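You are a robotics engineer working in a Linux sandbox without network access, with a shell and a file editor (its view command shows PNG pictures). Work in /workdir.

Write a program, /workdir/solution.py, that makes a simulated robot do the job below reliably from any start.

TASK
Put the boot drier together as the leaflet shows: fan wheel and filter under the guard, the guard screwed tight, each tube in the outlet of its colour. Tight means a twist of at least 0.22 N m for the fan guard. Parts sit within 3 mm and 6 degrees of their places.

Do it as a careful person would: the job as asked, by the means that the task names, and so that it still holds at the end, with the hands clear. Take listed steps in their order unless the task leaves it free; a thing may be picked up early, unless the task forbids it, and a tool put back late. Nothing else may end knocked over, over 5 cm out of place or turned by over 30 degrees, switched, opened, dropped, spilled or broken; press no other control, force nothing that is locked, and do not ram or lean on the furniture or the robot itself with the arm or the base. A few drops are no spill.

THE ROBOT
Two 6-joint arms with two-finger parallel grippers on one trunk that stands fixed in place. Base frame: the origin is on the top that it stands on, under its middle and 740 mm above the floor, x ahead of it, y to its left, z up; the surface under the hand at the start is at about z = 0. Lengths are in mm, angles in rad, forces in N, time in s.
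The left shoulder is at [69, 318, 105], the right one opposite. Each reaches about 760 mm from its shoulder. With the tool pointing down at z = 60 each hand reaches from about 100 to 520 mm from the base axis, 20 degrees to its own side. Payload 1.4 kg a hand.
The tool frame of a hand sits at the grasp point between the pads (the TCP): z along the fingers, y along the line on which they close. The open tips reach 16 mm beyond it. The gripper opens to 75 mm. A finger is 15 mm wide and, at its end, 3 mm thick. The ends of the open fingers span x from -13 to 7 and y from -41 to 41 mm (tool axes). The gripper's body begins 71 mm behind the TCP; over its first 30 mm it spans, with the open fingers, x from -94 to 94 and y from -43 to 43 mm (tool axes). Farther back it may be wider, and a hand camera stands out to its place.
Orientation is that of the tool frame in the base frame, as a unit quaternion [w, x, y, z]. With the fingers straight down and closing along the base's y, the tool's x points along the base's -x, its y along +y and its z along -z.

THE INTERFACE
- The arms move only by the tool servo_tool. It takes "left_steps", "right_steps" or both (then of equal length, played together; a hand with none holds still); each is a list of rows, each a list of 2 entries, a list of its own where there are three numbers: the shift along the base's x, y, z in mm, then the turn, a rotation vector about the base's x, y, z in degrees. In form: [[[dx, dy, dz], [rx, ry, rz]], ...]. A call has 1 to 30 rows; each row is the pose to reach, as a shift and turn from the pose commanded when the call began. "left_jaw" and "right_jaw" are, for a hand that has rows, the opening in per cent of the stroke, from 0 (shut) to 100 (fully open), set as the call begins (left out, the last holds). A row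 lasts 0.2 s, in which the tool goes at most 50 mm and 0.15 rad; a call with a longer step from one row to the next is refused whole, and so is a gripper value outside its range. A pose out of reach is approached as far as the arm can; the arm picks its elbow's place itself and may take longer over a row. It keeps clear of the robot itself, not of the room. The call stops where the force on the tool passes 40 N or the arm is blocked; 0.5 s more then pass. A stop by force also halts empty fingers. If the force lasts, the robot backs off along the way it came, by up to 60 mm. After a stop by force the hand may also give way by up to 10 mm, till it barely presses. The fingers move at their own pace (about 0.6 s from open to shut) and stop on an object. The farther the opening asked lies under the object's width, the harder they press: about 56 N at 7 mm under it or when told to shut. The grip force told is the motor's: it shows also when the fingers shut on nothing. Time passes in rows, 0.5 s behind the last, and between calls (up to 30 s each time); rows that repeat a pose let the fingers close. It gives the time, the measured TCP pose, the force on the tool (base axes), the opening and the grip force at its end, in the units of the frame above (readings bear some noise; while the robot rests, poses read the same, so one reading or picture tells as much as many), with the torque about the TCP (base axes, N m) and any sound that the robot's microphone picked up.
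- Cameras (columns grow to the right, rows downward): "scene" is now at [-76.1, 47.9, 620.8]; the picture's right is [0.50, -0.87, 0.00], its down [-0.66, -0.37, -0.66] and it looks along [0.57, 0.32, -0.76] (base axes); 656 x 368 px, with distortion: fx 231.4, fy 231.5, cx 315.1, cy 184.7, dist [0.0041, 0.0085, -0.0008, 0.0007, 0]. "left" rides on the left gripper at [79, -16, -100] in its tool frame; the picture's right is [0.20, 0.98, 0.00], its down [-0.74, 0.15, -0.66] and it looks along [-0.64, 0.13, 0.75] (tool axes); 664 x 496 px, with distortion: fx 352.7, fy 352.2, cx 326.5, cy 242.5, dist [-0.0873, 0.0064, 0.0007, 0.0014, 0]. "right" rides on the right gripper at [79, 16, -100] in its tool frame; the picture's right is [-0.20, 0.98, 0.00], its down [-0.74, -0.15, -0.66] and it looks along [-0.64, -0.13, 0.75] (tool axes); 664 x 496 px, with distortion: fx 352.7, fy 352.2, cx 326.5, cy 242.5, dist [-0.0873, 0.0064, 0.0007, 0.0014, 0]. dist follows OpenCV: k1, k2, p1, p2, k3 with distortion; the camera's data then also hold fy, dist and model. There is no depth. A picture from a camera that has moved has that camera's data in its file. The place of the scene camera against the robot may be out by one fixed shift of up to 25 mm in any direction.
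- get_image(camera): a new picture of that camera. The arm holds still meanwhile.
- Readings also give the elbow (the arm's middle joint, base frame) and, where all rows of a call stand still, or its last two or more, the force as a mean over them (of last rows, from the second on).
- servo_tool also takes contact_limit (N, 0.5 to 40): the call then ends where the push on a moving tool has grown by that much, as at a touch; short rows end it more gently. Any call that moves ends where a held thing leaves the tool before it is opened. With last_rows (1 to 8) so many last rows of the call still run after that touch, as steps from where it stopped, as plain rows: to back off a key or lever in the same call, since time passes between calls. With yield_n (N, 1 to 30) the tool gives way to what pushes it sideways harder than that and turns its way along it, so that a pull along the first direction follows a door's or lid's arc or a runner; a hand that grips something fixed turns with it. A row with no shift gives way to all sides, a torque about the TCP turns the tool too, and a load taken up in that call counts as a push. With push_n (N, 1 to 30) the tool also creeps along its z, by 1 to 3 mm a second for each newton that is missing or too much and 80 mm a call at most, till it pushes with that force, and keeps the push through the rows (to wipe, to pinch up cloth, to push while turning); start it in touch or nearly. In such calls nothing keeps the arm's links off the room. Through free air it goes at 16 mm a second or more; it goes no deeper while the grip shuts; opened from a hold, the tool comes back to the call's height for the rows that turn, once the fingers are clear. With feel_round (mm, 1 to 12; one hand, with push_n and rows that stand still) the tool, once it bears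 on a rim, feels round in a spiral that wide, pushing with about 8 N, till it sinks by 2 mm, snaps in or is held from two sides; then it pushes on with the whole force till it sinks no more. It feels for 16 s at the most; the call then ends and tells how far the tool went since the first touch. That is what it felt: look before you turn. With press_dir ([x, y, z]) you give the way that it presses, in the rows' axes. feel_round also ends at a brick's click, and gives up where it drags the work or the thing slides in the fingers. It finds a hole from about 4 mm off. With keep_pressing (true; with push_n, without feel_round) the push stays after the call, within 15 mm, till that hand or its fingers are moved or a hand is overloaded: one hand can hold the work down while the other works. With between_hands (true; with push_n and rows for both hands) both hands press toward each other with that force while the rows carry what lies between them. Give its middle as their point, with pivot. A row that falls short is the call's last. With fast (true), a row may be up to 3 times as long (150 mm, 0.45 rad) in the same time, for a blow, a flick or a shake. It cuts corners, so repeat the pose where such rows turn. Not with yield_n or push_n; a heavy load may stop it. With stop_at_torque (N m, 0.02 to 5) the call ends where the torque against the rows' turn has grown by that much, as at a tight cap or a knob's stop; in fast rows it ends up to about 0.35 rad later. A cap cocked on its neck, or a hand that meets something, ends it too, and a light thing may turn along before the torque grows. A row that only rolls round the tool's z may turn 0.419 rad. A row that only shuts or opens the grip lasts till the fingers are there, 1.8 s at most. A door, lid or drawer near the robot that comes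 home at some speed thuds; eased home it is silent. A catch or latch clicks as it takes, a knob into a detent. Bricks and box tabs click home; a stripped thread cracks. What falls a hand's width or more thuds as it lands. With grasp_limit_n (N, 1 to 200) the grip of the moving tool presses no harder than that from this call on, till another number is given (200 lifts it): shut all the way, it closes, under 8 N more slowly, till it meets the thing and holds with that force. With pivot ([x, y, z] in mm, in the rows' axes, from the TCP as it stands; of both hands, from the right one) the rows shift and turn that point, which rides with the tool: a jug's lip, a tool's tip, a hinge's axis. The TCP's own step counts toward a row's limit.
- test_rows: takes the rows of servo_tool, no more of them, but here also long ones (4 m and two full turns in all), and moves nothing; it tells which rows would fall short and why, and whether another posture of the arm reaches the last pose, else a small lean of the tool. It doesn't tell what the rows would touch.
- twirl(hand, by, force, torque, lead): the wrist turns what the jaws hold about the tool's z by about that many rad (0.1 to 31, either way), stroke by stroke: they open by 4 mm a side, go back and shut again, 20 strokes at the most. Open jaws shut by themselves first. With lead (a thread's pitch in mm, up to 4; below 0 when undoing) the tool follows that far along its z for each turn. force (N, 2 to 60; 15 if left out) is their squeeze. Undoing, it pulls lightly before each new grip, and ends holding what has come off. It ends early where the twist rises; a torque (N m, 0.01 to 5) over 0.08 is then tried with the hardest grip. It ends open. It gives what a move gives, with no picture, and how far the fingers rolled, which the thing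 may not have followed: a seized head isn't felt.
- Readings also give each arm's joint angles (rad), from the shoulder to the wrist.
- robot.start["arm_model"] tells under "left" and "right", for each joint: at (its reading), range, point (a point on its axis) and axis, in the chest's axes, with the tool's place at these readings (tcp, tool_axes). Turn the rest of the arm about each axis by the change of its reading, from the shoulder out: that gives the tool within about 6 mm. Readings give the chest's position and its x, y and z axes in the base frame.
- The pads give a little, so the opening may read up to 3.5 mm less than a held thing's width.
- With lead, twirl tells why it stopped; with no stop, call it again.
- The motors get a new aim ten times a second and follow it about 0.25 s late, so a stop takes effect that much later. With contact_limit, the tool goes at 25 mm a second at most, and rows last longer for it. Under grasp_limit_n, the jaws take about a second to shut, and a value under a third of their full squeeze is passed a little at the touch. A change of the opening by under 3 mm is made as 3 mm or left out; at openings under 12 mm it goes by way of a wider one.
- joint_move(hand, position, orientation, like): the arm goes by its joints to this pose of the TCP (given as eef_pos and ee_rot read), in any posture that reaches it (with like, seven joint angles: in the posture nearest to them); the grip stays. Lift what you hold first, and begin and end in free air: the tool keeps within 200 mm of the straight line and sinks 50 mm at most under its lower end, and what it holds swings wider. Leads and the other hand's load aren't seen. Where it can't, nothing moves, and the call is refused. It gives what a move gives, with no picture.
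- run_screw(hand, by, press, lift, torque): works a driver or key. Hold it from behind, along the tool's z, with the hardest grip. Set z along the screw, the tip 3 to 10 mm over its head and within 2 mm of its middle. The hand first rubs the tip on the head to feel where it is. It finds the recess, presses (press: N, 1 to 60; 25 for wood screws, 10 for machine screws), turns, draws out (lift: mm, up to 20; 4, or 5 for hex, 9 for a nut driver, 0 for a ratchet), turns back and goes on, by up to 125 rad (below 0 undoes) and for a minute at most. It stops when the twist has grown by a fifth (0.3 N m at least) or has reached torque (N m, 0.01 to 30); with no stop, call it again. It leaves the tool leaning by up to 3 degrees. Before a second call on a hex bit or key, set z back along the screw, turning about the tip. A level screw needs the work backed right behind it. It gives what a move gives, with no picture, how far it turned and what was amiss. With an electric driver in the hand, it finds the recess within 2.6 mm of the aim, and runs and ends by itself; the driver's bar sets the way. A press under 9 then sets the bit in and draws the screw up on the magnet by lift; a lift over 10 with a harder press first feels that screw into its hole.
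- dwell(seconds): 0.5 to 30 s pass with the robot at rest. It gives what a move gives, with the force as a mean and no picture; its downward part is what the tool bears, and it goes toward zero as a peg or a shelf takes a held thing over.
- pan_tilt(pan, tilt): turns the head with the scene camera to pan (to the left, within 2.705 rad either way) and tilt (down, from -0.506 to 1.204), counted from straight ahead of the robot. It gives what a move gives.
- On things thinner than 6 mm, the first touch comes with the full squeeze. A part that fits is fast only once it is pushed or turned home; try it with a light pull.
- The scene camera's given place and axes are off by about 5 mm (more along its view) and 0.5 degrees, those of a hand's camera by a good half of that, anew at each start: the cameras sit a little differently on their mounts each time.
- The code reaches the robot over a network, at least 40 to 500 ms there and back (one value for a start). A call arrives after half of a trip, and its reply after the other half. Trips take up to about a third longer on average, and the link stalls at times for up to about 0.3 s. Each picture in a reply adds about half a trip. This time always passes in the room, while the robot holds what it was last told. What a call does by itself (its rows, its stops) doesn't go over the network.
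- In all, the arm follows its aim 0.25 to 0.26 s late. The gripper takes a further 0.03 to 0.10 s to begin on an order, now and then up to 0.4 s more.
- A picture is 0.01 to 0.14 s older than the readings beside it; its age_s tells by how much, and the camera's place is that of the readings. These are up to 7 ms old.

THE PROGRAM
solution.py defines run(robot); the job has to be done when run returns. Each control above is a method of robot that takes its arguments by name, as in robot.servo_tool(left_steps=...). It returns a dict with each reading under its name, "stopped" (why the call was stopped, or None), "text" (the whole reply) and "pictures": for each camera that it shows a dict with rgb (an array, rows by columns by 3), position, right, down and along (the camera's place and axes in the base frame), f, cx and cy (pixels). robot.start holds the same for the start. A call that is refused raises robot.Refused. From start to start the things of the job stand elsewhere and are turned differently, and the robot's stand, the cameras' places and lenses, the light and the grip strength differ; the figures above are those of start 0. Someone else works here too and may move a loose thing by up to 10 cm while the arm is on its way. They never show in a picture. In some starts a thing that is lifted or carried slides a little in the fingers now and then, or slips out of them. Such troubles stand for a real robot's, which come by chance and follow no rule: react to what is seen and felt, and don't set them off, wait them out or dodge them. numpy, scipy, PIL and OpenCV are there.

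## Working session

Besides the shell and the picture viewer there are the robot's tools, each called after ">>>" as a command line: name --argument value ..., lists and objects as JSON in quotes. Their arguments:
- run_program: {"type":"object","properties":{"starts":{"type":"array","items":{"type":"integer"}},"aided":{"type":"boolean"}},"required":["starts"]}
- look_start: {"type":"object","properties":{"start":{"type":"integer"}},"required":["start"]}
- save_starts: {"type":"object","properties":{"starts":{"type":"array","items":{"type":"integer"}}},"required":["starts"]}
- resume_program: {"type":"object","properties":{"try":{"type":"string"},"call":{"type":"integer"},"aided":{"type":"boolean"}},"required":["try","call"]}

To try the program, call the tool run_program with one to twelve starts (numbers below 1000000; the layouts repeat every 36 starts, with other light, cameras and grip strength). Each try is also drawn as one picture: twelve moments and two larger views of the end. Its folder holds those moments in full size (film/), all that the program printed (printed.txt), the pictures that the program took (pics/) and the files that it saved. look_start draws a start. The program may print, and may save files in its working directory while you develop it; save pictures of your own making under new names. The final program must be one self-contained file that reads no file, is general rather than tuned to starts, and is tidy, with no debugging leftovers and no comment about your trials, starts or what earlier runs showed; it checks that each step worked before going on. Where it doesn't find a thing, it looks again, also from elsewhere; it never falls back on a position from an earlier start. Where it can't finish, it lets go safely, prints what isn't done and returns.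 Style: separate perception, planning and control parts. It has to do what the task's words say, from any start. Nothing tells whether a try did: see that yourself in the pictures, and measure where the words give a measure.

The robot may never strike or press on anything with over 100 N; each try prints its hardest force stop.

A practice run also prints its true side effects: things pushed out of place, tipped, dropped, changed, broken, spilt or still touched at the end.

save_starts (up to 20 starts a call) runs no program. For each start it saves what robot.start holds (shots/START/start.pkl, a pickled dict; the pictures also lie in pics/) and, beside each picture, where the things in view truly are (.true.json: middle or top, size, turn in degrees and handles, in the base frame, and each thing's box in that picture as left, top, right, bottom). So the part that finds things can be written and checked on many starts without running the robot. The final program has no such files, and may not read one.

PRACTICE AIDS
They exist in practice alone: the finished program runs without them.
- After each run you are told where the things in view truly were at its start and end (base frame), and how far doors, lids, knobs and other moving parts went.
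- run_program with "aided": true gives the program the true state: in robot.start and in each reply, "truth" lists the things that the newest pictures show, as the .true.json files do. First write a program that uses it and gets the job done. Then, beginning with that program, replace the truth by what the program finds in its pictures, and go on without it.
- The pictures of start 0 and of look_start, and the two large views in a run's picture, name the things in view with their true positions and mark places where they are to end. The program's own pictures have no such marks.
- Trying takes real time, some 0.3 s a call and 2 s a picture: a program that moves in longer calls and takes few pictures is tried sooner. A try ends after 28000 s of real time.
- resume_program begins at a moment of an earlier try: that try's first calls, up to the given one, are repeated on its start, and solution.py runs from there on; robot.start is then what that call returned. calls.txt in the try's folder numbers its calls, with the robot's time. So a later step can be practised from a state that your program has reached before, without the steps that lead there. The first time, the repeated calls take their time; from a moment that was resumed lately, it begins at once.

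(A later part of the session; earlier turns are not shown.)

View /workdir/pics/a.png

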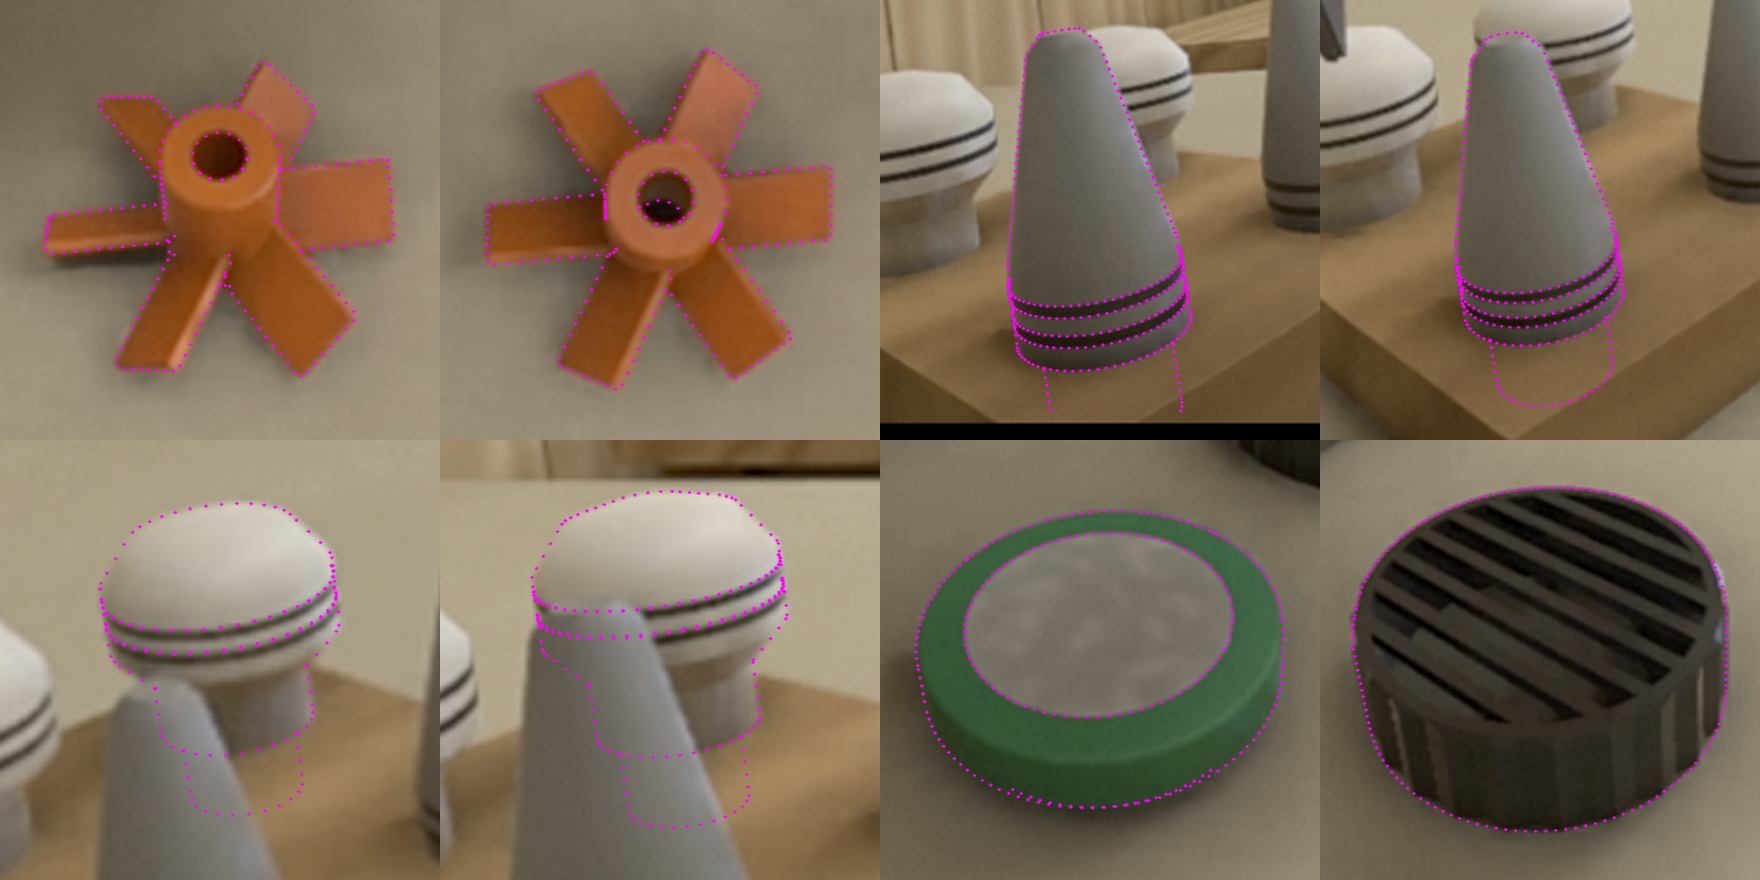

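```bash
cd /workdir && ls -la . src dev runs && cat src/10_geometry.py src/20_solids.py
```

```text
.:
total 48
drwxr-xr-x  8 agent agent 4096 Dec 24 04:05 .
drwxr-xr-x 22 root  root  4096 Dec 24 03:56 ..
drwxr-xr-x  2 agent agent 4096 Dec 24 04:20 dev
-rw-r--r--  1 agent agent  922 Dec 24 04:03 lst.py
-rw-r--r--  1 agent agent  656 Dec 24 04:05 mont.py
drwxr-xr-x  2 agent agent 4096 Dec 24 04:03 pics
drwxr-xr-x  6 agent agent 4096 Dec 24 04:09 runs
drwxr-xr-x 38 agent agent 4096 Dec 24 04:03 shots
-rw-r--r--  1 agent agent 4454 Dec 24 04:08 solution.py
drwxr-xr-x  2 agent agent 4096 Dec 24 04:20 src
drwxr-xr-x  3 agent agent 4096 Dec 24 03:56 start0

dev:
total 724
drwxr-xr-x 2 agent agent   4096 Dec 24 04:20 .
drwxr-xr-x 8 agent agent   4096 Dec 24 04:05 ..
-rw-r--r-- 1 agent agent    890 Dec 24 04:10 b0.py
-rw-r--r-- 1 agent agent   7374 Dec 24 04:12 ba.py
-rw-r--r-- 1 agent agent    927 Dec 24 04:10 cam.py
-rw-r--r-- 1 agent agent   1300 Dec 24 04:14 col.py
-rw-r--r-- 1 agent agent   1614 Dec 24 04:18 col2.py
-rw-r--r-- 1 agent agent    658 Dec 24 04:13 crop.py
-rw-r--r-- 1 agent agent   1258 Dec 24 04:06 e2.py
-rw-r--r-- 1 agent agent    875 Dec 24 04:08 e3.py
-rw-r--r-- 1 agent agent   1326 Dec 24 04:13 em.py
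-rw-r--r-- 1 agent agent   2543 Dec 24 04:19 fing.py
-rw-r--r-- 1 agent agent   1119 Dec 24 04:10 g.py
-rw-r--r-- 1 agent agent   2025 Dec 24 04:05 kin.py
-rw-r--r-- 1 agent agent    980 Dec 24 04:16 lib.py
-rw-r--r-- 1 agent agent  10522 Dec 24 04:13 loc4.pkl
-rw-r--r-- 1 agent agent   1554 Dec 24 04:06 mot.py
-rw-r--r-- 1 agent agent 645398 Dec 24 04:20 obs.pkl
-rw-r--r-- 1 agent agent   2146 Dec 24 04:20 prof.py
-rw-r--r-- 1 agent agent   1281 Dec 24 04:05 reach.py
-rw-r--r-- 1 agent agent   3025 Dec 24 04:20 shp.py

runs:
total 24
drwxr-xr-x 6 agent agent 4096 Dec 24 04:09 .
drwxr-xr-x 8 agent agent 4096 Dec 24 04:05 ..
drwxr-xr-x 3 agent agent 4096 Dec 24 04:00 002_start1
drwxr-xr-x 4 agent agent 4096 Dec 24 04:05 004_start4
drwxr-xr-x 4 agent agent 4096 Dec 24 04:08 005_start4
drwxr-xr-x 4 agent agent 4096 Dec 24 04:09 006_start21

src:
total 56
drwxr-xr-x 2 agent agent  4096 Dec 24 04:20 .
drwxr-xr-x 8 agent agent  4096 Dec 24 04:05 ..
-rw-r--r-- 1 agent agent  4455 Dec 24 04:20 10_geometry.py
-rw-r--r-- 1 agent agent  8931 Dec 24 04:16 20_solids.py
-rw-r--r-- 1 agent agent  3592 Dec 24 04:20 25_things.py
-rw-r--r-- 1 agent agent  3544 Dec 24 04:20 27_body.py
-rw-r--r-- 1 agent agent  8084 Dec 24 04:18 30_view.py
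-rw-r--r-- 1 agent agent 11392 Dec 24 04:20 35_track.py
"""Assembles the boot drier: fan wheel, filter, guard, charcoal pots, tubes and nozzles.

Parts of this file: geometry, models, perception, planning, control, and the job itself.
Lengths are in mm and angles in rad; poses are 4 x 4 matrices.
"""
import functools
import itertools

import cv2
import numpy as np
from scipy.spatial import ConvexHull
from scipy.spatial.transform import Rotation

# ======================================================================================
# Geometry and arm kinematics
# ======================================================================================

DEG = np.pi / 180
UP = np.array([0.0, 0.0, 1.0])
HANDS = ("left", "right")
MIRROR = {"left": -1, "right": 1}
JOINT_LOW = np.array([-2.5, -1.53589, 0.03491, -1.53589, -1.53589, -2.05949])
JOINT_HIGH = np.array([2.5, 2.05949, 3.05433, 1.53589, 1.53589, 2.05949])
WRIST_TO_TCP = np.array([44.0, 0.0, 166.3])


def rot_x(a):
    c, s = np.cos(a), np.sin(a)
    return np.array([[1, 0, 0], [0, c, -s], [0, s, c]])


def rot_y(a):
    c, s = np.cos(a), np.sin(a)
    return np.array([[c, 0, s], [0, 1, 0], [-s, 0, c]])


def rot_z(a):
    c, s = np.cos(a), np.sin(a)
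    return np.array([[c, -s, 0], [s, c, 0], [0, 0, 1]])


def rot_of(vector):
    return cv2.Rodrigues(np.array(vector, float))[0]


def rotvec(rot):
    return Rotation.from_matrix(rot).as_rotvec()


def pose(rot=None, at=(0, 0, 0)):
    out = np.eye(4)
    out[:3, 3] = at
    if rot is not None:
        out[:3, :3] = rot
    return out


def inverse(frame):
    return pose(frame[:3, :3].T, -frame[:3, :3].T @ frame[:3, 3])


def apply(frame, points):
    return np.asarray(points, float) @ frame[:3, :3].T + frame[:3, 3]


def local(frame, points):
    return (np.asarray(points, float) - frame[:3, 3]) @ frame[:3, :3]


def shifted(frame, by):
    return pose(frame[:3, :3], frame[:3, 3] + by)


def nudged(frame, step):
    """The frame after a small shift and a turn about its own origin."""
    return pose(rot_of(step[3:]) @ frame[:3, :3], frame[:3, 3] + step[:3])


def difference(frame, origin):
    """The step that nudges origin into frame."""
    return np.r_[frame[:3, 3] - origin[:3, 3], rotvec(frame[:3, :3] @ origin[:3, :3].T)]


def unit(v):
    return v / np.maximum(np.linalg.norm(v, axis=-1, keepdims=True), 1e-9)


def length(v):
    return float(np.linalg.norm(v))


def turn_between(a, b):
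    """The least rotation that takes direction a to direction b."""
    axis = np.cross(a, b)
    return rot_of(unit(axis) * np.arctan2(length(axis), a @ b))


def lean(frame):
    """The angle between a frame's z axis and the vertical."""
    return float(np.arccos(np.clip(frame[2, 2], -1, 1)))


def tool_rotation(heading, tilt):
    """Fingers closing level, pointing down and tipped by tilt toward the heading."""
    return rot_z(heading) @ rot_y(np.pi - tilt)


def arm_foot(hand):
    return np.array([60.0, -300.0 * MIRROR[hand], 105.0])


def bearing(hand, point):
    way = point[:2] - arm_foot(hand)[:2]
    return float(np.arctan2(way[1], way[0]))


def link_frames(hand, q):
    """The frames of the six links and of the tool."""
    frames = [pose(rot_z(q[0]), arm_foot(hand))]
    for rot, at in ((rot_y(q[1]), (20, 0, 0)), (rot_y(q[2]), (0, 0, 264)),
                    (rot_y(q[3]), (-60, 0, 245)), (rot_x(q[4]), (0, 0, 74)),
                    (rot_z(q[5]), (0, 0, 0)), (None, WRIST_TO_TCP)):
        frames.append(frames[-1] @ pose(rot, at))
    return frames


def forward(hand, q):
    return link_frames(hand, q)[-1]


def solve_joints(hand, tool):
    """The joint angles for a tool pose regardless of their limits, or None if it is too far."""
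    wrist = apply(tool, -WRIST_TO_TCP) - arm_foot(hand)
    swing = np.arctan2(wrist[1], wrist[0])
    m = rot_z(-swing) @ tool[:3, :3]
    pitch = (np.arctan2(m[0, 2], m[2, 2]) + 1.2) % (2 * np.pi) - 1.2
    out = np.hypot(wrist[0], wrist[1]) - 20 - 74 * np.sin(pitch)
    up = wrist[2] - 74 * np.cos(pitch)
    upper, fore = 264.0, np.hypot(60, 245)
    cosine = (out * out + up * up - upper * upper - fore * fore) / (2 * upper * fore)
    if abs(cosine) > 1:
        return None
    bend = np.arccos(cosine)
    shoulder = np.arctan2(out, up) - np.arctan2(fore * np.sin(bend), upper + fore * cosine)
    elbow = bend + np.arctan2(60, 245)
    return np.array([swing, shoulder, elbow, pitch - shoulder - elbow,
                     np.arcsin(np.clip(-m[1, 2], -1, 1)), np.arctan2(m[1, 0], m[1, 1])])


# ======================================================================================
# Models: solids, the things of the job, and the robot's own body
# ======================================================================================


class Round:
    """A solid of revolution about z, given by its counter-clockwise section in (r, z).

    marks are circles (r, z) at which the colour changes; plain lists the faces of the
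    section that do not have the solid's colour.
    """

    CELL = 0.25

    def __init__(self, section, colour=None, marks=(), plain=()):
        self.section = np.array(section, float)
        self.colour, self.marks = colour, marks
        self.sides = np.roll(self.section, -1, 0) - self.section
        self.normals = unit(self.sides[:, ::-1] * [1, -1])
        self.radius, self.high = self.section.max(0)
        self.low = self.section[:, 1].min()
        self.middle = UP * (self.low + self.high) / 2
        self.extent = np.hypot(self.radius, (self.high - self.low) / 2)
        self._table = self._distance_table()
        self.skin, self.skin_normals, faces = self._skin()
        self.painted = ~np.isin(faces, plain)

    def _distance_table(self):
        grid = np.stack(np.meshgrid(np.arange(0, self.radius + 1, self.CELL),
                                    np.arange(self.low - 1, self.high + 1, self.CELL),
                                    indexing="ij"), -1)
        nearest = np.full(grid.shape[:2], np.inf)
        inside = np.zeros(grid.shape[:2], bool)
        for start, side in zip(self.section, self.sides):
            if start[0] == 0 and side[0] == 0:
                continue
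            away = grid - start
            along = np.clip(away @ side / (side @ side), 0, 1)
            nearest = np.minimum(nearest, np.linalg.norm(away - along[..., None] * side, axis=-1))
            if side[1]:
                share = (away[..., 1] + 1e-4) / side[1]
                inside ^= (share >= 0) & (share < 1) & (away[..., 0] < share * side[0])
        return np.where(inside, -nearest, nearest)

    def _skin(self, spacing=4.5):
        points, normals, faces = [], [], []
        for face, (start, side, normal) in enumerate(zip(self.section, self.sides, self.normals)):
            for r, z in start + spread(length(side), spacing)[:, None] * side:
                if r > 0:
                    out = compass(2 * np.pi * spread(2 * np.pi * r, spacing))
                    points.append(out * r + UP * z)
                    normals.append(out * normal[0] + UP * normal[1])
                    faces += [face] * len(out)
        return np.vstack(points), np.vstack(normals), faces

    def distance(self, points):
        """The signed distance of points from the surface."""
        r, z = np.hypot(points[..., 0], points[..., 1]), points[..., 2]
        near_r, near_z = np.minimum(r, self.radius), np.clip(z, self.low, self.high)
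        inner = self._table[np.rint(near_r / self.CELL).astype(int),
                            np.rint((near_z - self.low + 1) / self.CELL).astype(int)]
        outer = np.hypot(r - near_r, z - near_z)
        return np.where(outer > 0, np.hypot(outer, np.maximum(inner, 0)), inner)

    def hides(self, points, eye):
        """Which points the solid hides from the eye."""
        way = unit(eye - points)
        along = ((self.middle - points) * way).sum(1)
        half = np.sqrt(np.maximum(self.extent ** 2 + along ** 2
                                  - ((self.middle - points) ** 2).sum(1), 0))
        start, end = np.maximum(along - half, 0), along + half
        hidden = end > start
        steps = np.linspace(start[hidden], end[hidden], int(self.extent * 1.5), axis=1)
        on_ray = points[hidden, None] + way[hidden, None] * steps[..., None]
        hidden[hidden] = (self.distance(on_ray) < -0.3).any(1)
        return hidden

    def outline(self, eye, spacing):
        """Points and tangents of the contours and colour marks as seen from the eye."""
        points, tangents = [np.empty((0, 3))], [np.empty((0, 3))]
        before = np.roll(self.normals, 1, 0)
        circles = [(corner, (a, b)) for corner, a, b in zip(self.section, before, self.normals)
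                   if corner[0] > 0 and a[0] * b[1] > a[1] * b[0]]
        for (r, z), faces in circles + [(mark, None) for mark in self.marks]:
            out = compass(2 * np.pi * spread(2 * np.pi * r, min(spacing, r / 2)))
            ring = out * r + UP * z
            keep = slice(None)
            if faces:
                a, b = (((out * n[0] + UP * n[1]) * (eye - ring)).sum(1) for n in faces)
                keep = a * b < 0
            points.append(ring[keep])
            tangents.append(out[keep][:, [1, 0, 2]] * [-1, 1, 0])
        eye_r, eye_angle = max(np.hypot(eye[0], eye[1]), 1e-6), np.arctan2(eye[1], eye[0])
        for start, side, normal in zip(self.section, self.sides, self.normals):
            if normal[0] > 0.05 and length(side) > spacing / 2:
                r, z = (start + spread(length(side), spacing)[:, None] * side).T
                cosine = (r - normal[1] * (eye[2] - z) / normal[0]) / eye_r
                keep = abs(cosine) < 1
                for sign in (-1, 1):
                    out = compass(eye_angle + sign * np.arccos(cosine[keep]))
                    points.append(out * r[keep, None] + UP * z[keep, None])
                    tangents.append(unit(out * side[0] + UP * side[1]))
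        return np.vstack(points), np.vstack(tangents)


class Convex:
    """The convex hull of some corners."""

    def __init__(self, corners, colour=None, spacing=12.0):
        self.corners, self.colour = np.array(corners, float), colour
        hull = ConvexHull(self.corners)
        self.planes = np.unique(hull.equations.round(5), axis=0)
        self.middle = (self.corners.min(0) + self.corners.max(0)) / 2
        self.extent = np.linalg.norm(self.corners - self.middle, axis=1).max()
        self.edges = []
        for face, neighbours in enumerate(hull.neighbors):
            for corner, other in enumerate(neighbours):
                a, b = hull.equations[[face, other], :3]
                if other > face and a @ b < 0.9999:
                    self.edges.append((*self.corners[np.delete(hull.simplices[face], corner)], a, b))
        self.skin, self.skin_normals = self._skin(hull, spacing)
        self.painted = np.ones(len(self.skin), bool)

    def _skin(self, hull, spacing):
        points, normals = [], []
        for (a, b, c), plane in zip(self.corners[hull.simplices], hull.equations):
            u, v = np.meshgrid(spread(length(b - a), spacing), spread(length(c - a), spacing))
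            keep = u + v <= 1
            points.append(a + u[keep, None] * (b - a) + v[keep, None] * (c - a))
            normals.append(np.tile(plane[:3], (keep.sum(), 1)))
        return np.vstack(points), np.vstack(normals)

    def cloud(self, spacing):
        """Points on the faces, edges and corners."""
        rims = [a + spread(length(b - a), spacing)[:, None] * (b - a) for a, b, _, _ in self.edges]
        return np.vstack([self.skin, self.corners, *rims])

    def distance(self, points):
        """The signed distance of points from the surface; too small near edges."""
        return (points @ self.planes[:, :3].T + self.planes[:, 3]).max(-1)

    def hides(self, points, eye):
        """Which points the solid hides from the eye."""
        height = points @ self.planes[:, :3].T + self.planes[:, 3] + 0.3
        rate = (eye - points) @ self.planes[:, :3].T + 1e-9
        crossing = -height / rate
        return (np.where(rate < 0, crossing, 0).max(1).clip(0)
                < np.where(rate > 0, crossing, 1).min(1).clip(max=1))

    def outline(self, eye, spacing):
        """Points and tangents of the contour as seen from the eye."""
        points, tangents = [np.empty((0, 3))], [np.empty((0, 3))]
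        for a, b, one, other in self.edges:
            if (one @ (eye - a)) * (other @ (eye - a)) < 0:
                shares = spread(length(b - a), spacing)
                points.append(a + shares[:, None] * (b - a))
                tangents.append(np.tile(unit(b - a), (len(shares), 1)))
        return np.vstack(points), np.vstack(tangents)


def spread(total, spacing):
    """Even shares between 0 and 1 that lie about spacing apart on a stretch of total."""
    count = max(1, int(round(total / spacing)))
    return (np.arange(count) + 0.5) / count


def compass(angles):
    return np.stack([np.cos(angles), np.sin(angles), np.zeros_like(angles)], -1)


def box_corners(xs, ys, zs, bevel=0.0):
    corners = np.array(list(itertools.product(xs, ys, zs)), float)
    inward = np.sign(corners.mean(0) - corners) * bevel
    return np.vstack([corners + inward * (1 - axis) for axis in np.eye(3)]) if bevel else corners


def sleeve(inner, outer, low, high, colour=None):
    return Round([(inner, low), (outer, low), (outer, high), (inner, high)], colour)
```

```bash
cd /workdir && cat src/25_things.py src/27_body.py src/30_view.py
```

```text
class Kind:
    """A kind of thing: its solids, each with its offset, and how it can be held.

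    grips lists (height of the grasp point on the axis, width there), the best first.
    """

    def __init__(self, name, solids, grips=(), tracked=True):
        self.name, self.grips, self.tracked = name, grips, tracked
        pairs = [solid if isinstance(solid, tuple) else (solid, (0, 0)) for solid in solids]
        self.pieces = [(solid, np.array([*at, 0.0])) for solid, at in pairs]
        self.skin = np.vstack([solid.skin + at for solid, at in self.pieces])
        self.height = self.skin[:, 2].max()
        self.radius = np.hypot(self.skin[:, 0], self.skin[:, 1]).max()


class Thing:
    """A thing in the room with its estimated pose; the origin is the middle of its foot."""

    def __init__(self, kind, frame):
        self.kind, self.frame = kind, frame
        self.fitted = False

    @property
    def foot(self):
        return self.frame[:3, 3]

    @property
    def middle(self):
        return apply(self.frame, UP * self.kind.height / 2)

    def nudge(self, step):
        self.frame = nudged(self.frame, step)

    def pieces(self, frame=None):
        frame = self.frame if frame is None else frame
        return [(solid, frame @ pose(at=at)) for solid, at in self.kind.pieces]


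def fan_blades():
    blade = box_corners((6, 21.3), (-5.2, 5.2), (-0.7, 0.7)) @ rot_x(-45 * DEG).T + UP * 5
    return [Convex(blade @ rot_z(k * np.pi / 3).T, "orange", 4.0) for k in range(6)]


DECK = 46.0
WELL_AT, WELL_TOP = (0.0, 0.9), 70.0
SOCKETS_AT, SOCKET_TOP = ((-108.2, -32.6), (108.2, -32.6)), 54.4
BOOT_OUTLETS_AT = ((-77.5, 27.0), (77.5, 27.0))
GLOVE_OUTLETS_AT, OUTLET_TOP = ((-140.8, 27.0), (140.8, 27.0)), 65.5
RACK_PITCH = 70.0

BASE = Kind("blower base", [
    Convex(box_corners((-169.6, 169.6), (-59.5, 59.5), (0, DECK), 2.3), "dark"),
    (sleeve(24.0, 26.4, DECK, WELL_TOP), WELL_AT),
    (Round([(0, DECK), (2.2, DECK), (2.2, 62), (0, 62)]), WELL_AT),
    *[(sleeve(12.4, 15.4, DECK, SOCKET_TOP), at) for at in SOCKETS_AT],
    *[(sleeve(15.6, 19.05, DECK, OUTLET_TOP, "blue"), at) for at in BOOT_OUTLETS_AT],
    *[(sleeve(15.6, 19.05, DECK, OUTLET_TOP, "yellow"), at) for at in GLOVE_OUTLETS_AT]])
WHEEL = Kind("fan wheel", [
    Round([(2.9, 0), (6.6, 0), (6.6, 20), (2.9, 20)], "orange", [(2.9, 20)], [3]), *fan_blades()])
FILTER = Kind("air filter", [
    Round([(0, 0), (23, 0), (23, 4), (26, 4), (26, 11.4), (25.4, 12), (19, 12), (0, 12)],
          "green", [(19, 12)], [0, 6])])
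GUARD = Kind("fan guard", [
    Round([(26.8, 0), (29.5, 0), (29.5, 17), (28.5, 19), (0, 19), (0, 17), (26.8, 17)], "dark")])
POT = Kind("charcoal pot", [
    Round([(0, 0), (11, 0), (12, 1), (12, 29), (11, 30), (9, 30), (0, 30)], "red", [(9, 30)], [5])])
BOOT_TUBE = Kind("boot tube", [sleeve(12.5, 14.8, 0, 100, "blue")])
GLOVE_TUBE = Kind("glove tube", [sleeve(12.5, 14.8, 0, 70, "yellow")])
BOOT_NOZZLE = Kind("boot nozzle", [
    Round([(0, 0), (12, 0), (12, 16), (16, 16), (16, 28), (24, 40), (24, 50), (18, 58), (8, 62),
           (0, 62)], "white", [(24, z) for z in (42, 44, 47, 49)], [0, 2, 3, 4, 5])])
GLOVE_NOZZLE = Kind("glove nozzle", [
    Round([(0, 0), (12, 0), (12, 16), (16, 16), (16, 34), (6, 68), (4, 71), (0, 71)],
          "grey", [(16, z) for z in (21, 24, 27, 30)], [0, 2, 3])])
TUBE_BOARD = Kind("tube board", [Convex(box_corners((-65, 65), (-70, 70), (0, 10)), "wood")],
                  tracked=False)
NOZZLE_HOLDER = Kind("nozzle holder", [Convex(box_corners((-65, 65), (-70, 70), (0, 22)), "wood")],
                     tracked=False)

FINGERTIP = [(6.2, 0, 14.8), (6.2, 2.7, 14.8), (-6.3, 0, 14.8), (-6.3, 3, 14.8),
             (6.2, 1.2, -18), (6.2, 8.8, -18), (-35, 1.3, -18), (-35, 13.2, -18)]
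FINGER_ROOT = [*FINGERTIP[4:], (7, 6, -73), (7, 21, -73), (7, 19, -56), (-94, 6, -73),
               (-94, 38, -73), (-94, 38, -58), (-72, 3, -50), (-72, 29, -50)]
SIDES = (-1, 1)
FINGERTIPS = [Convex(np.array(FINGERTIP) * [1, side, 1], spacing=5.0) for side in SIDES]
FINGER_ROOTS = [Convex(np.array(FINGER_ROOT) * [1, side, 1]) for side in SIDES]
PALM = Convex(box_corners((-96, 7), (-52, 52), (-101, -71)), spacing=20.0)


def finger_pieces(solids, tool, width):
    return [(solid, tool @ pose(at=(0, side * width / 2, 0))) for solid, side in zip(solids, SIDES)]


def gripper_pieces(tool, width):
    return ([(PALM, tool)] + finger_pieces(FINGERTIPS, tool, width)
            + finger_pieces(FINGER_ROOTS, tool, width))


class ArmModel:
    """Where a hand truly is at given joint readings.

    Its errors: joint offsets, sag under gravity, the seats of the gripper and of the arm's
    foot, and what is left over near the posture of the last picture.
    """

    MASSES = np.array([0, 1.47, 0.98, 0.47, 0.4, 0.75])
    MASS_CENTRES = np.array([(0, 0, 0, 1), (0, 0, 130, 1), (-54, 0, 120, 1), (0, 0, 55, 1),
                             (0, 0, 10, 1), (0, 0, 80, 1)], float)
    LEFTOVER = slice(24, 30)
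    SPREAD = np.concatenate([np.full(6, 1.5 * DEG), np.array([0, 0.15, 0.15, 0.7, 0.7, 0]) * DEG,
                             np.repeat([1.5, 0.4 * DEG], 3), np.repeat([3.0, 1.5 * DEG], 3),
                             np.repeat([0.9, 0.25 * DEG], 3)])

    def __init__(self, hand, told_mount):
        self.hand, self.told_mount, self.mount = hand, told_mount, told_mount
        self.errors = np.zeros(len(self.SPREAD))
        self.last_posture = np.zeros(6)

    def nudge(self, step):
        self.errors += step

    def _gravity_torques(self, q):
        frames = np.array(link_frames(self.hand, q)[:6])
        moments = np.einsum("kij,kj->ki", frames, self.MASS_CENTRES)[:, :2] * self.MASSES[:, None]
        beyond = np.triu(np.ones((6, 6)))
        lever = beyond @ moments - (beyond @ self.MASSES)[:, None] * frames[:, :2, 3]
        axes = frames[range(6), :2, [2, 1, 1, 1, 0, 2]]
        return 9.81e-3 * (lever[:, 0] * axes[:, 1] - lever[:, 1] * axes[:, 0])

    def tool(self, q, errors=None):
        offsets, sag, seat, foot, leftover = (self.errors if errors is None else errors).reshape(5, 6)
        tool = forward(self.hand, q + offsets + sag * self._gravity_torques(q))
        tool = shifted(tool @ pose(rot_of(seat[3:]), seat[:3]), -arm_foot(self.hand))
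        return nudged(pose(rot_of(foot[3:]), arm_foot(self.hand) + foot[:3]) @ tool, leftover)

    def camera(self, q):
        return self.tool(q) @ self.mount

    def camera_slopes(self, q):
        """How the camera's pose changes with each error."""
        camera = self.camera(q)
        return np.column_stack([difference(self.tool(q, self.errors + step) @ self.mount, camera)
                                for step in 1e-4 * np.eye(len(self.errors))]) / 1e-4

    def joints(self, tool, rounds=3):
        """The joint readings at which the hand truly has this pose, or None if it is too far."""
        q = solve_joints(self.hand, shifted(tool, -15 * unit(tool[:3, 3] - arm_foot(self.hand))))
        for _ in range(rounds):
            if q is not None:
                q = solve_joints(self.hand, forward(self.hand, q) @ inverse(self.tool(q)) @ tool)
        return q


# ======================================================================================
# Perception: pictures
# ======================================================================================


# Colours are told by log(red / green), log(blue / green) and log(green), each less the table's.
HUES = {"red": (6, 24, 0.3), "orange": (-36, 20, 0.45), "yellow": (-80, 17, 0.42),
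        "green": (-162, 35, 0.2), "blue": (132, 26, 0.42)}
SHADES = {"dark": ((-0.06, 0.12), 0.24, -9.0, -0.5), "grey": ((-0.09, 0.21), 0.15, -0.7, 0.15),
          "white": ((-0.07, 0.15), 0.14, 0.16, 9.0), "wood": ((0.17, -0.25), 0.17, -1.2, 0.1)}


def ramp(value, soft):
    return np.clip(0.5 + value / soft, 0, 1)


class View:
    """One picture with its lens; frame is the camera's estimated pose."""

    def __init__(self, picture):
        self.rgb = picture["rgb"]
        self.focal = np.array([picture["f"], picture.get("fy", picture["f"])])
        self.centre = np.array([picture["cx"], picture["cy"]])
        self.distortion = np.array(picture.get("dist", np.zeros(5)), float)
        u, _, v = np.linalg.svd(np.column_stack([picture[k] for k in ("right", "down", "along")]))
        self.told = self.frame = pose(u @ v, picture["position"])
        self.size = np.array(self.rgb.shape[1::-1])
        self.covered = np.zeros(self.rgb.shape[:2], np.uint8)
        self.smooth = cv2.GaussianBlur(self.rgb.astype(np.float32), (0, 0), 0.7)
        self.table_colour = np.array([140.0, 125.0, 97.0])
        self._likeness = {}

    def project(self, points, frame=None):
        p = local(self.frame if frame is None else frame, points)
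        depth = np.maximum(p[..., 2], 1.0)
        x, y = p[..., 0] / depth, p[..., 1] / depth
        rr = np.minimum(x * x + y * y, 3.0)
        k1, k2, p1, p2, k3 = self.distortion
        gain = 1 + rr * (k1 + rr * (k2 + rr * k3)) + 2 * np.clip(p1 * y + p2 * x, -0.1, 0.1)
        return np.stack([x * gain + p2 * rr, y * gain + p1 * rr], -1) * self.focal + self.centre

    def on_level(self, pixels, height):
        """Where the rays through the pixels meet a level plane."""
        lens = np.array([[self.focal[0], 0, self.centre[0]], [0, self.focal[1], self.centre[1]],
                         [0, 0, 1]])
        flat = cv2.undistortPoints(np.array(pixels, float).reshape(-1, 1, 2), lens, self.distortion)
        rays = np.c_[flat[:, 0], np.ones(len(flat))] @ self.frame[:3, :3].T
        return self.frame[:3, 3] + rays * (height - self.frame[2, 3]) / rays[:, 2:].clip(max=-1e-3)

    def cover(self, corners, margin):
        """Marks the hull of some points as hidden by the robot."""
        pixels = self.project(corners).clip(-5000, 5000).astype(np.int32)
        hull = cv2.convexHull(pixels)
        cv2.fillConvexPoly(self.covered, hull, 1)
        cv2.polylines(self.covered, [hull], True, 1, 2 * margin + 1)

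    def shows(self, pixels):
        inside = ((pixels > 3) & (pixels < self.size - 4)).all(-1)
        at = np.where(inside[..., None], pixels + 0.5, 0).astype(int)
        return inside & (self.covered[at[..., 1], at[..., 0]] == 0)

    def balance(self, table_pixels):
        """Takes the table's colour from those of the pixels that can be table."""
        pixels = table_pixels[self.shows(table_pixels)]
        if len(pixels) < 30:
            return
        colours = sample(self.smooth, pixels[None])[0] + 1
        red, blue = np.log(colours[:, [0, 2]] / colours[:, 1:2]).T
        beige = (abs(red - 0.12) < 0.14) & (abs(blue + 0.26) < 0.15) & (colours[:, 1] > 70)
        if beige.sum() >= 30:
            self.table_colour = np.median(colours[beige], 0)
            self._likeness = {}

    def likeness(self, colour):
        """For each pixel, from 0 to 1, how well it has the named colour."""
        if colour not in self._likeness:
            logs = np.log((self.smooth + 8) / (self.table_colour + 8).astype(np.float32))
            red, blue, light = logs[..., 0] - logs[..., 1], logs[..., 2] - logs[..., 1], logs[..., 1]
            if colour in HUES:
                hue, width, least = HUES[colour]
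                off = abs((np.degrees(np.arctan2(blue, red)) - hue + 180) % 360 - 180)
                like = ramp(width - off, 12) * ramp(np.hypot(red, blue) - least, 0.2)
            else:
                tint, width, low, high = SHADES[colour]
                like = (ramp(width - np.hypot(red - tint[0], blue - tint[1]), 0.08)
                        * ramp(np.minimum(light - low, high - light), 0.2))
            self._likeness[colour] = like.astype(np.float32)
        return self._likeness[colour]

    def gradients(self):
        """The products xx, xy and yy of the relative colour gradients."""
        level = 8 * (cv2.blur(self.smooth.mean(2), (7, 7)) + 40)[..., None]
        gx, gy = (cv2.Sobel(self.smooth, cv2.CV_32F, *order) / level for order in ((1, 0), (0, 1)))
        return np.dstack([(gx * gx).sum(2), (gx * gy).sum(2), (gy * gy).sum(2)])

    def edginess(self, pixels, normals):
        """From 0 to 1, how clearly an edge with that normal runs through each pixel."""
        xx, xy, yy = np.moveaxis(sample(self.gradients, pixels), -1, 0)
        across = xx * normals[..., 0] ** 2 + 2 * xy * normals.prod(-1) + yy * normals[..., 1] ** 2
        clear = np.sqrt(np.maximum(across - 5 * (xx + yy - across), 0))
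        return clear / (clear + 0.06)

    def edges_near(self, pixels, normals, reach):
        """The offset along each normal of the likeliest edge, and its contrast."""
        steps = np.arange(-reach - 1, reach + 1.01, 0.5)
        line = pixels[:, None] + normals[:, None] * steps[:, None]
        across = normals[:, None, ::-1] * [-1.2, 1.2]
        colours = sum(sample(self.smooth, line + k * across) for k in (-1, 0, 1)) / 3
        slope = np.linalg.norm(colours[:, 2:] - colours[:, :-2], axis=2)
        level = colours.mean((1, 2))
        before, here, after, steps = slope[:, :-2], slope[:, 1:-1], slope[:, 2:], steps[2:-2]
        merit = (here >= np.maximum(before, after)) * np.sqrt(here) * np.exp(-0.5 * (steps / reach) ** 2)
        best = np.arange(len(pixels)), merit.argmax(1)
        bend = np.minimum(before[best] - 2 * here[best] + after[best], -1e-9)
        found = merit[best] > 0
        return ((steps[best[1]] + 0.25 * (before[best] - after[best]) / bend) * found,
                here[best] * found / (level + 40))


def sample(image, pixels):
    """The image at a two-dimensional array of pixels."""
    return cv2.remap(image, pixels.astype(np.float32), None, cv2.INTER_LINEAR,
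                     borderMode=cv2.BORDER_REPLICATE)


def unhidden(points, eye, pieces):
    """Which points no solid hides from the eye."""
    free = np.ones(len(points), bool)
    way = unit(points - eye)
    for solid, frame in pieces:
        middle = apply(frame, solid.middle) - eye
        near = free & (middle @ middle - (way @ middle) ** 2 < solid.extent ** 2)
        if near.any():
            free[near] = ~solid.hides(local(frame, points[near]), local(frame, eye))
    return free


class Outline:
    """The visible contour of some solids in a view: points, pixels and picture normals."""

    def __init__(self, view, camera, pieces, blockers):
        eye = camera[:3, 3]
        points, tangents = [], []
        for solid, frame in pieces:
            own_eye = local(frame, eye)
            spacing = max(3 * length(own_eye - solid.middle) / view.focal[0], solid.extent / 30)
            p, t = solid.outline(own_eye, min(spacing, solid.extent / 6))
            points.append(apply(frame, p))
            tangents.append(t @ frame[:3, :3].T)
        points, tangents = np.vstack(points), np.vstack(tangents)
        pixels = view.project(points, camera)
        keep = view.shows(pixels)
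        keep[keep] = unhidden(points[keep], eye, blockers)
        self.share = keep.mean()
        self.points, self.pixels = points[keep], pixels[keep]
        along = unit(view.project(self.points + 0.1 * tangents[keep], camera) - self.pixels)
        self.normals = along[:, ::-1] * [-1, 1]
```

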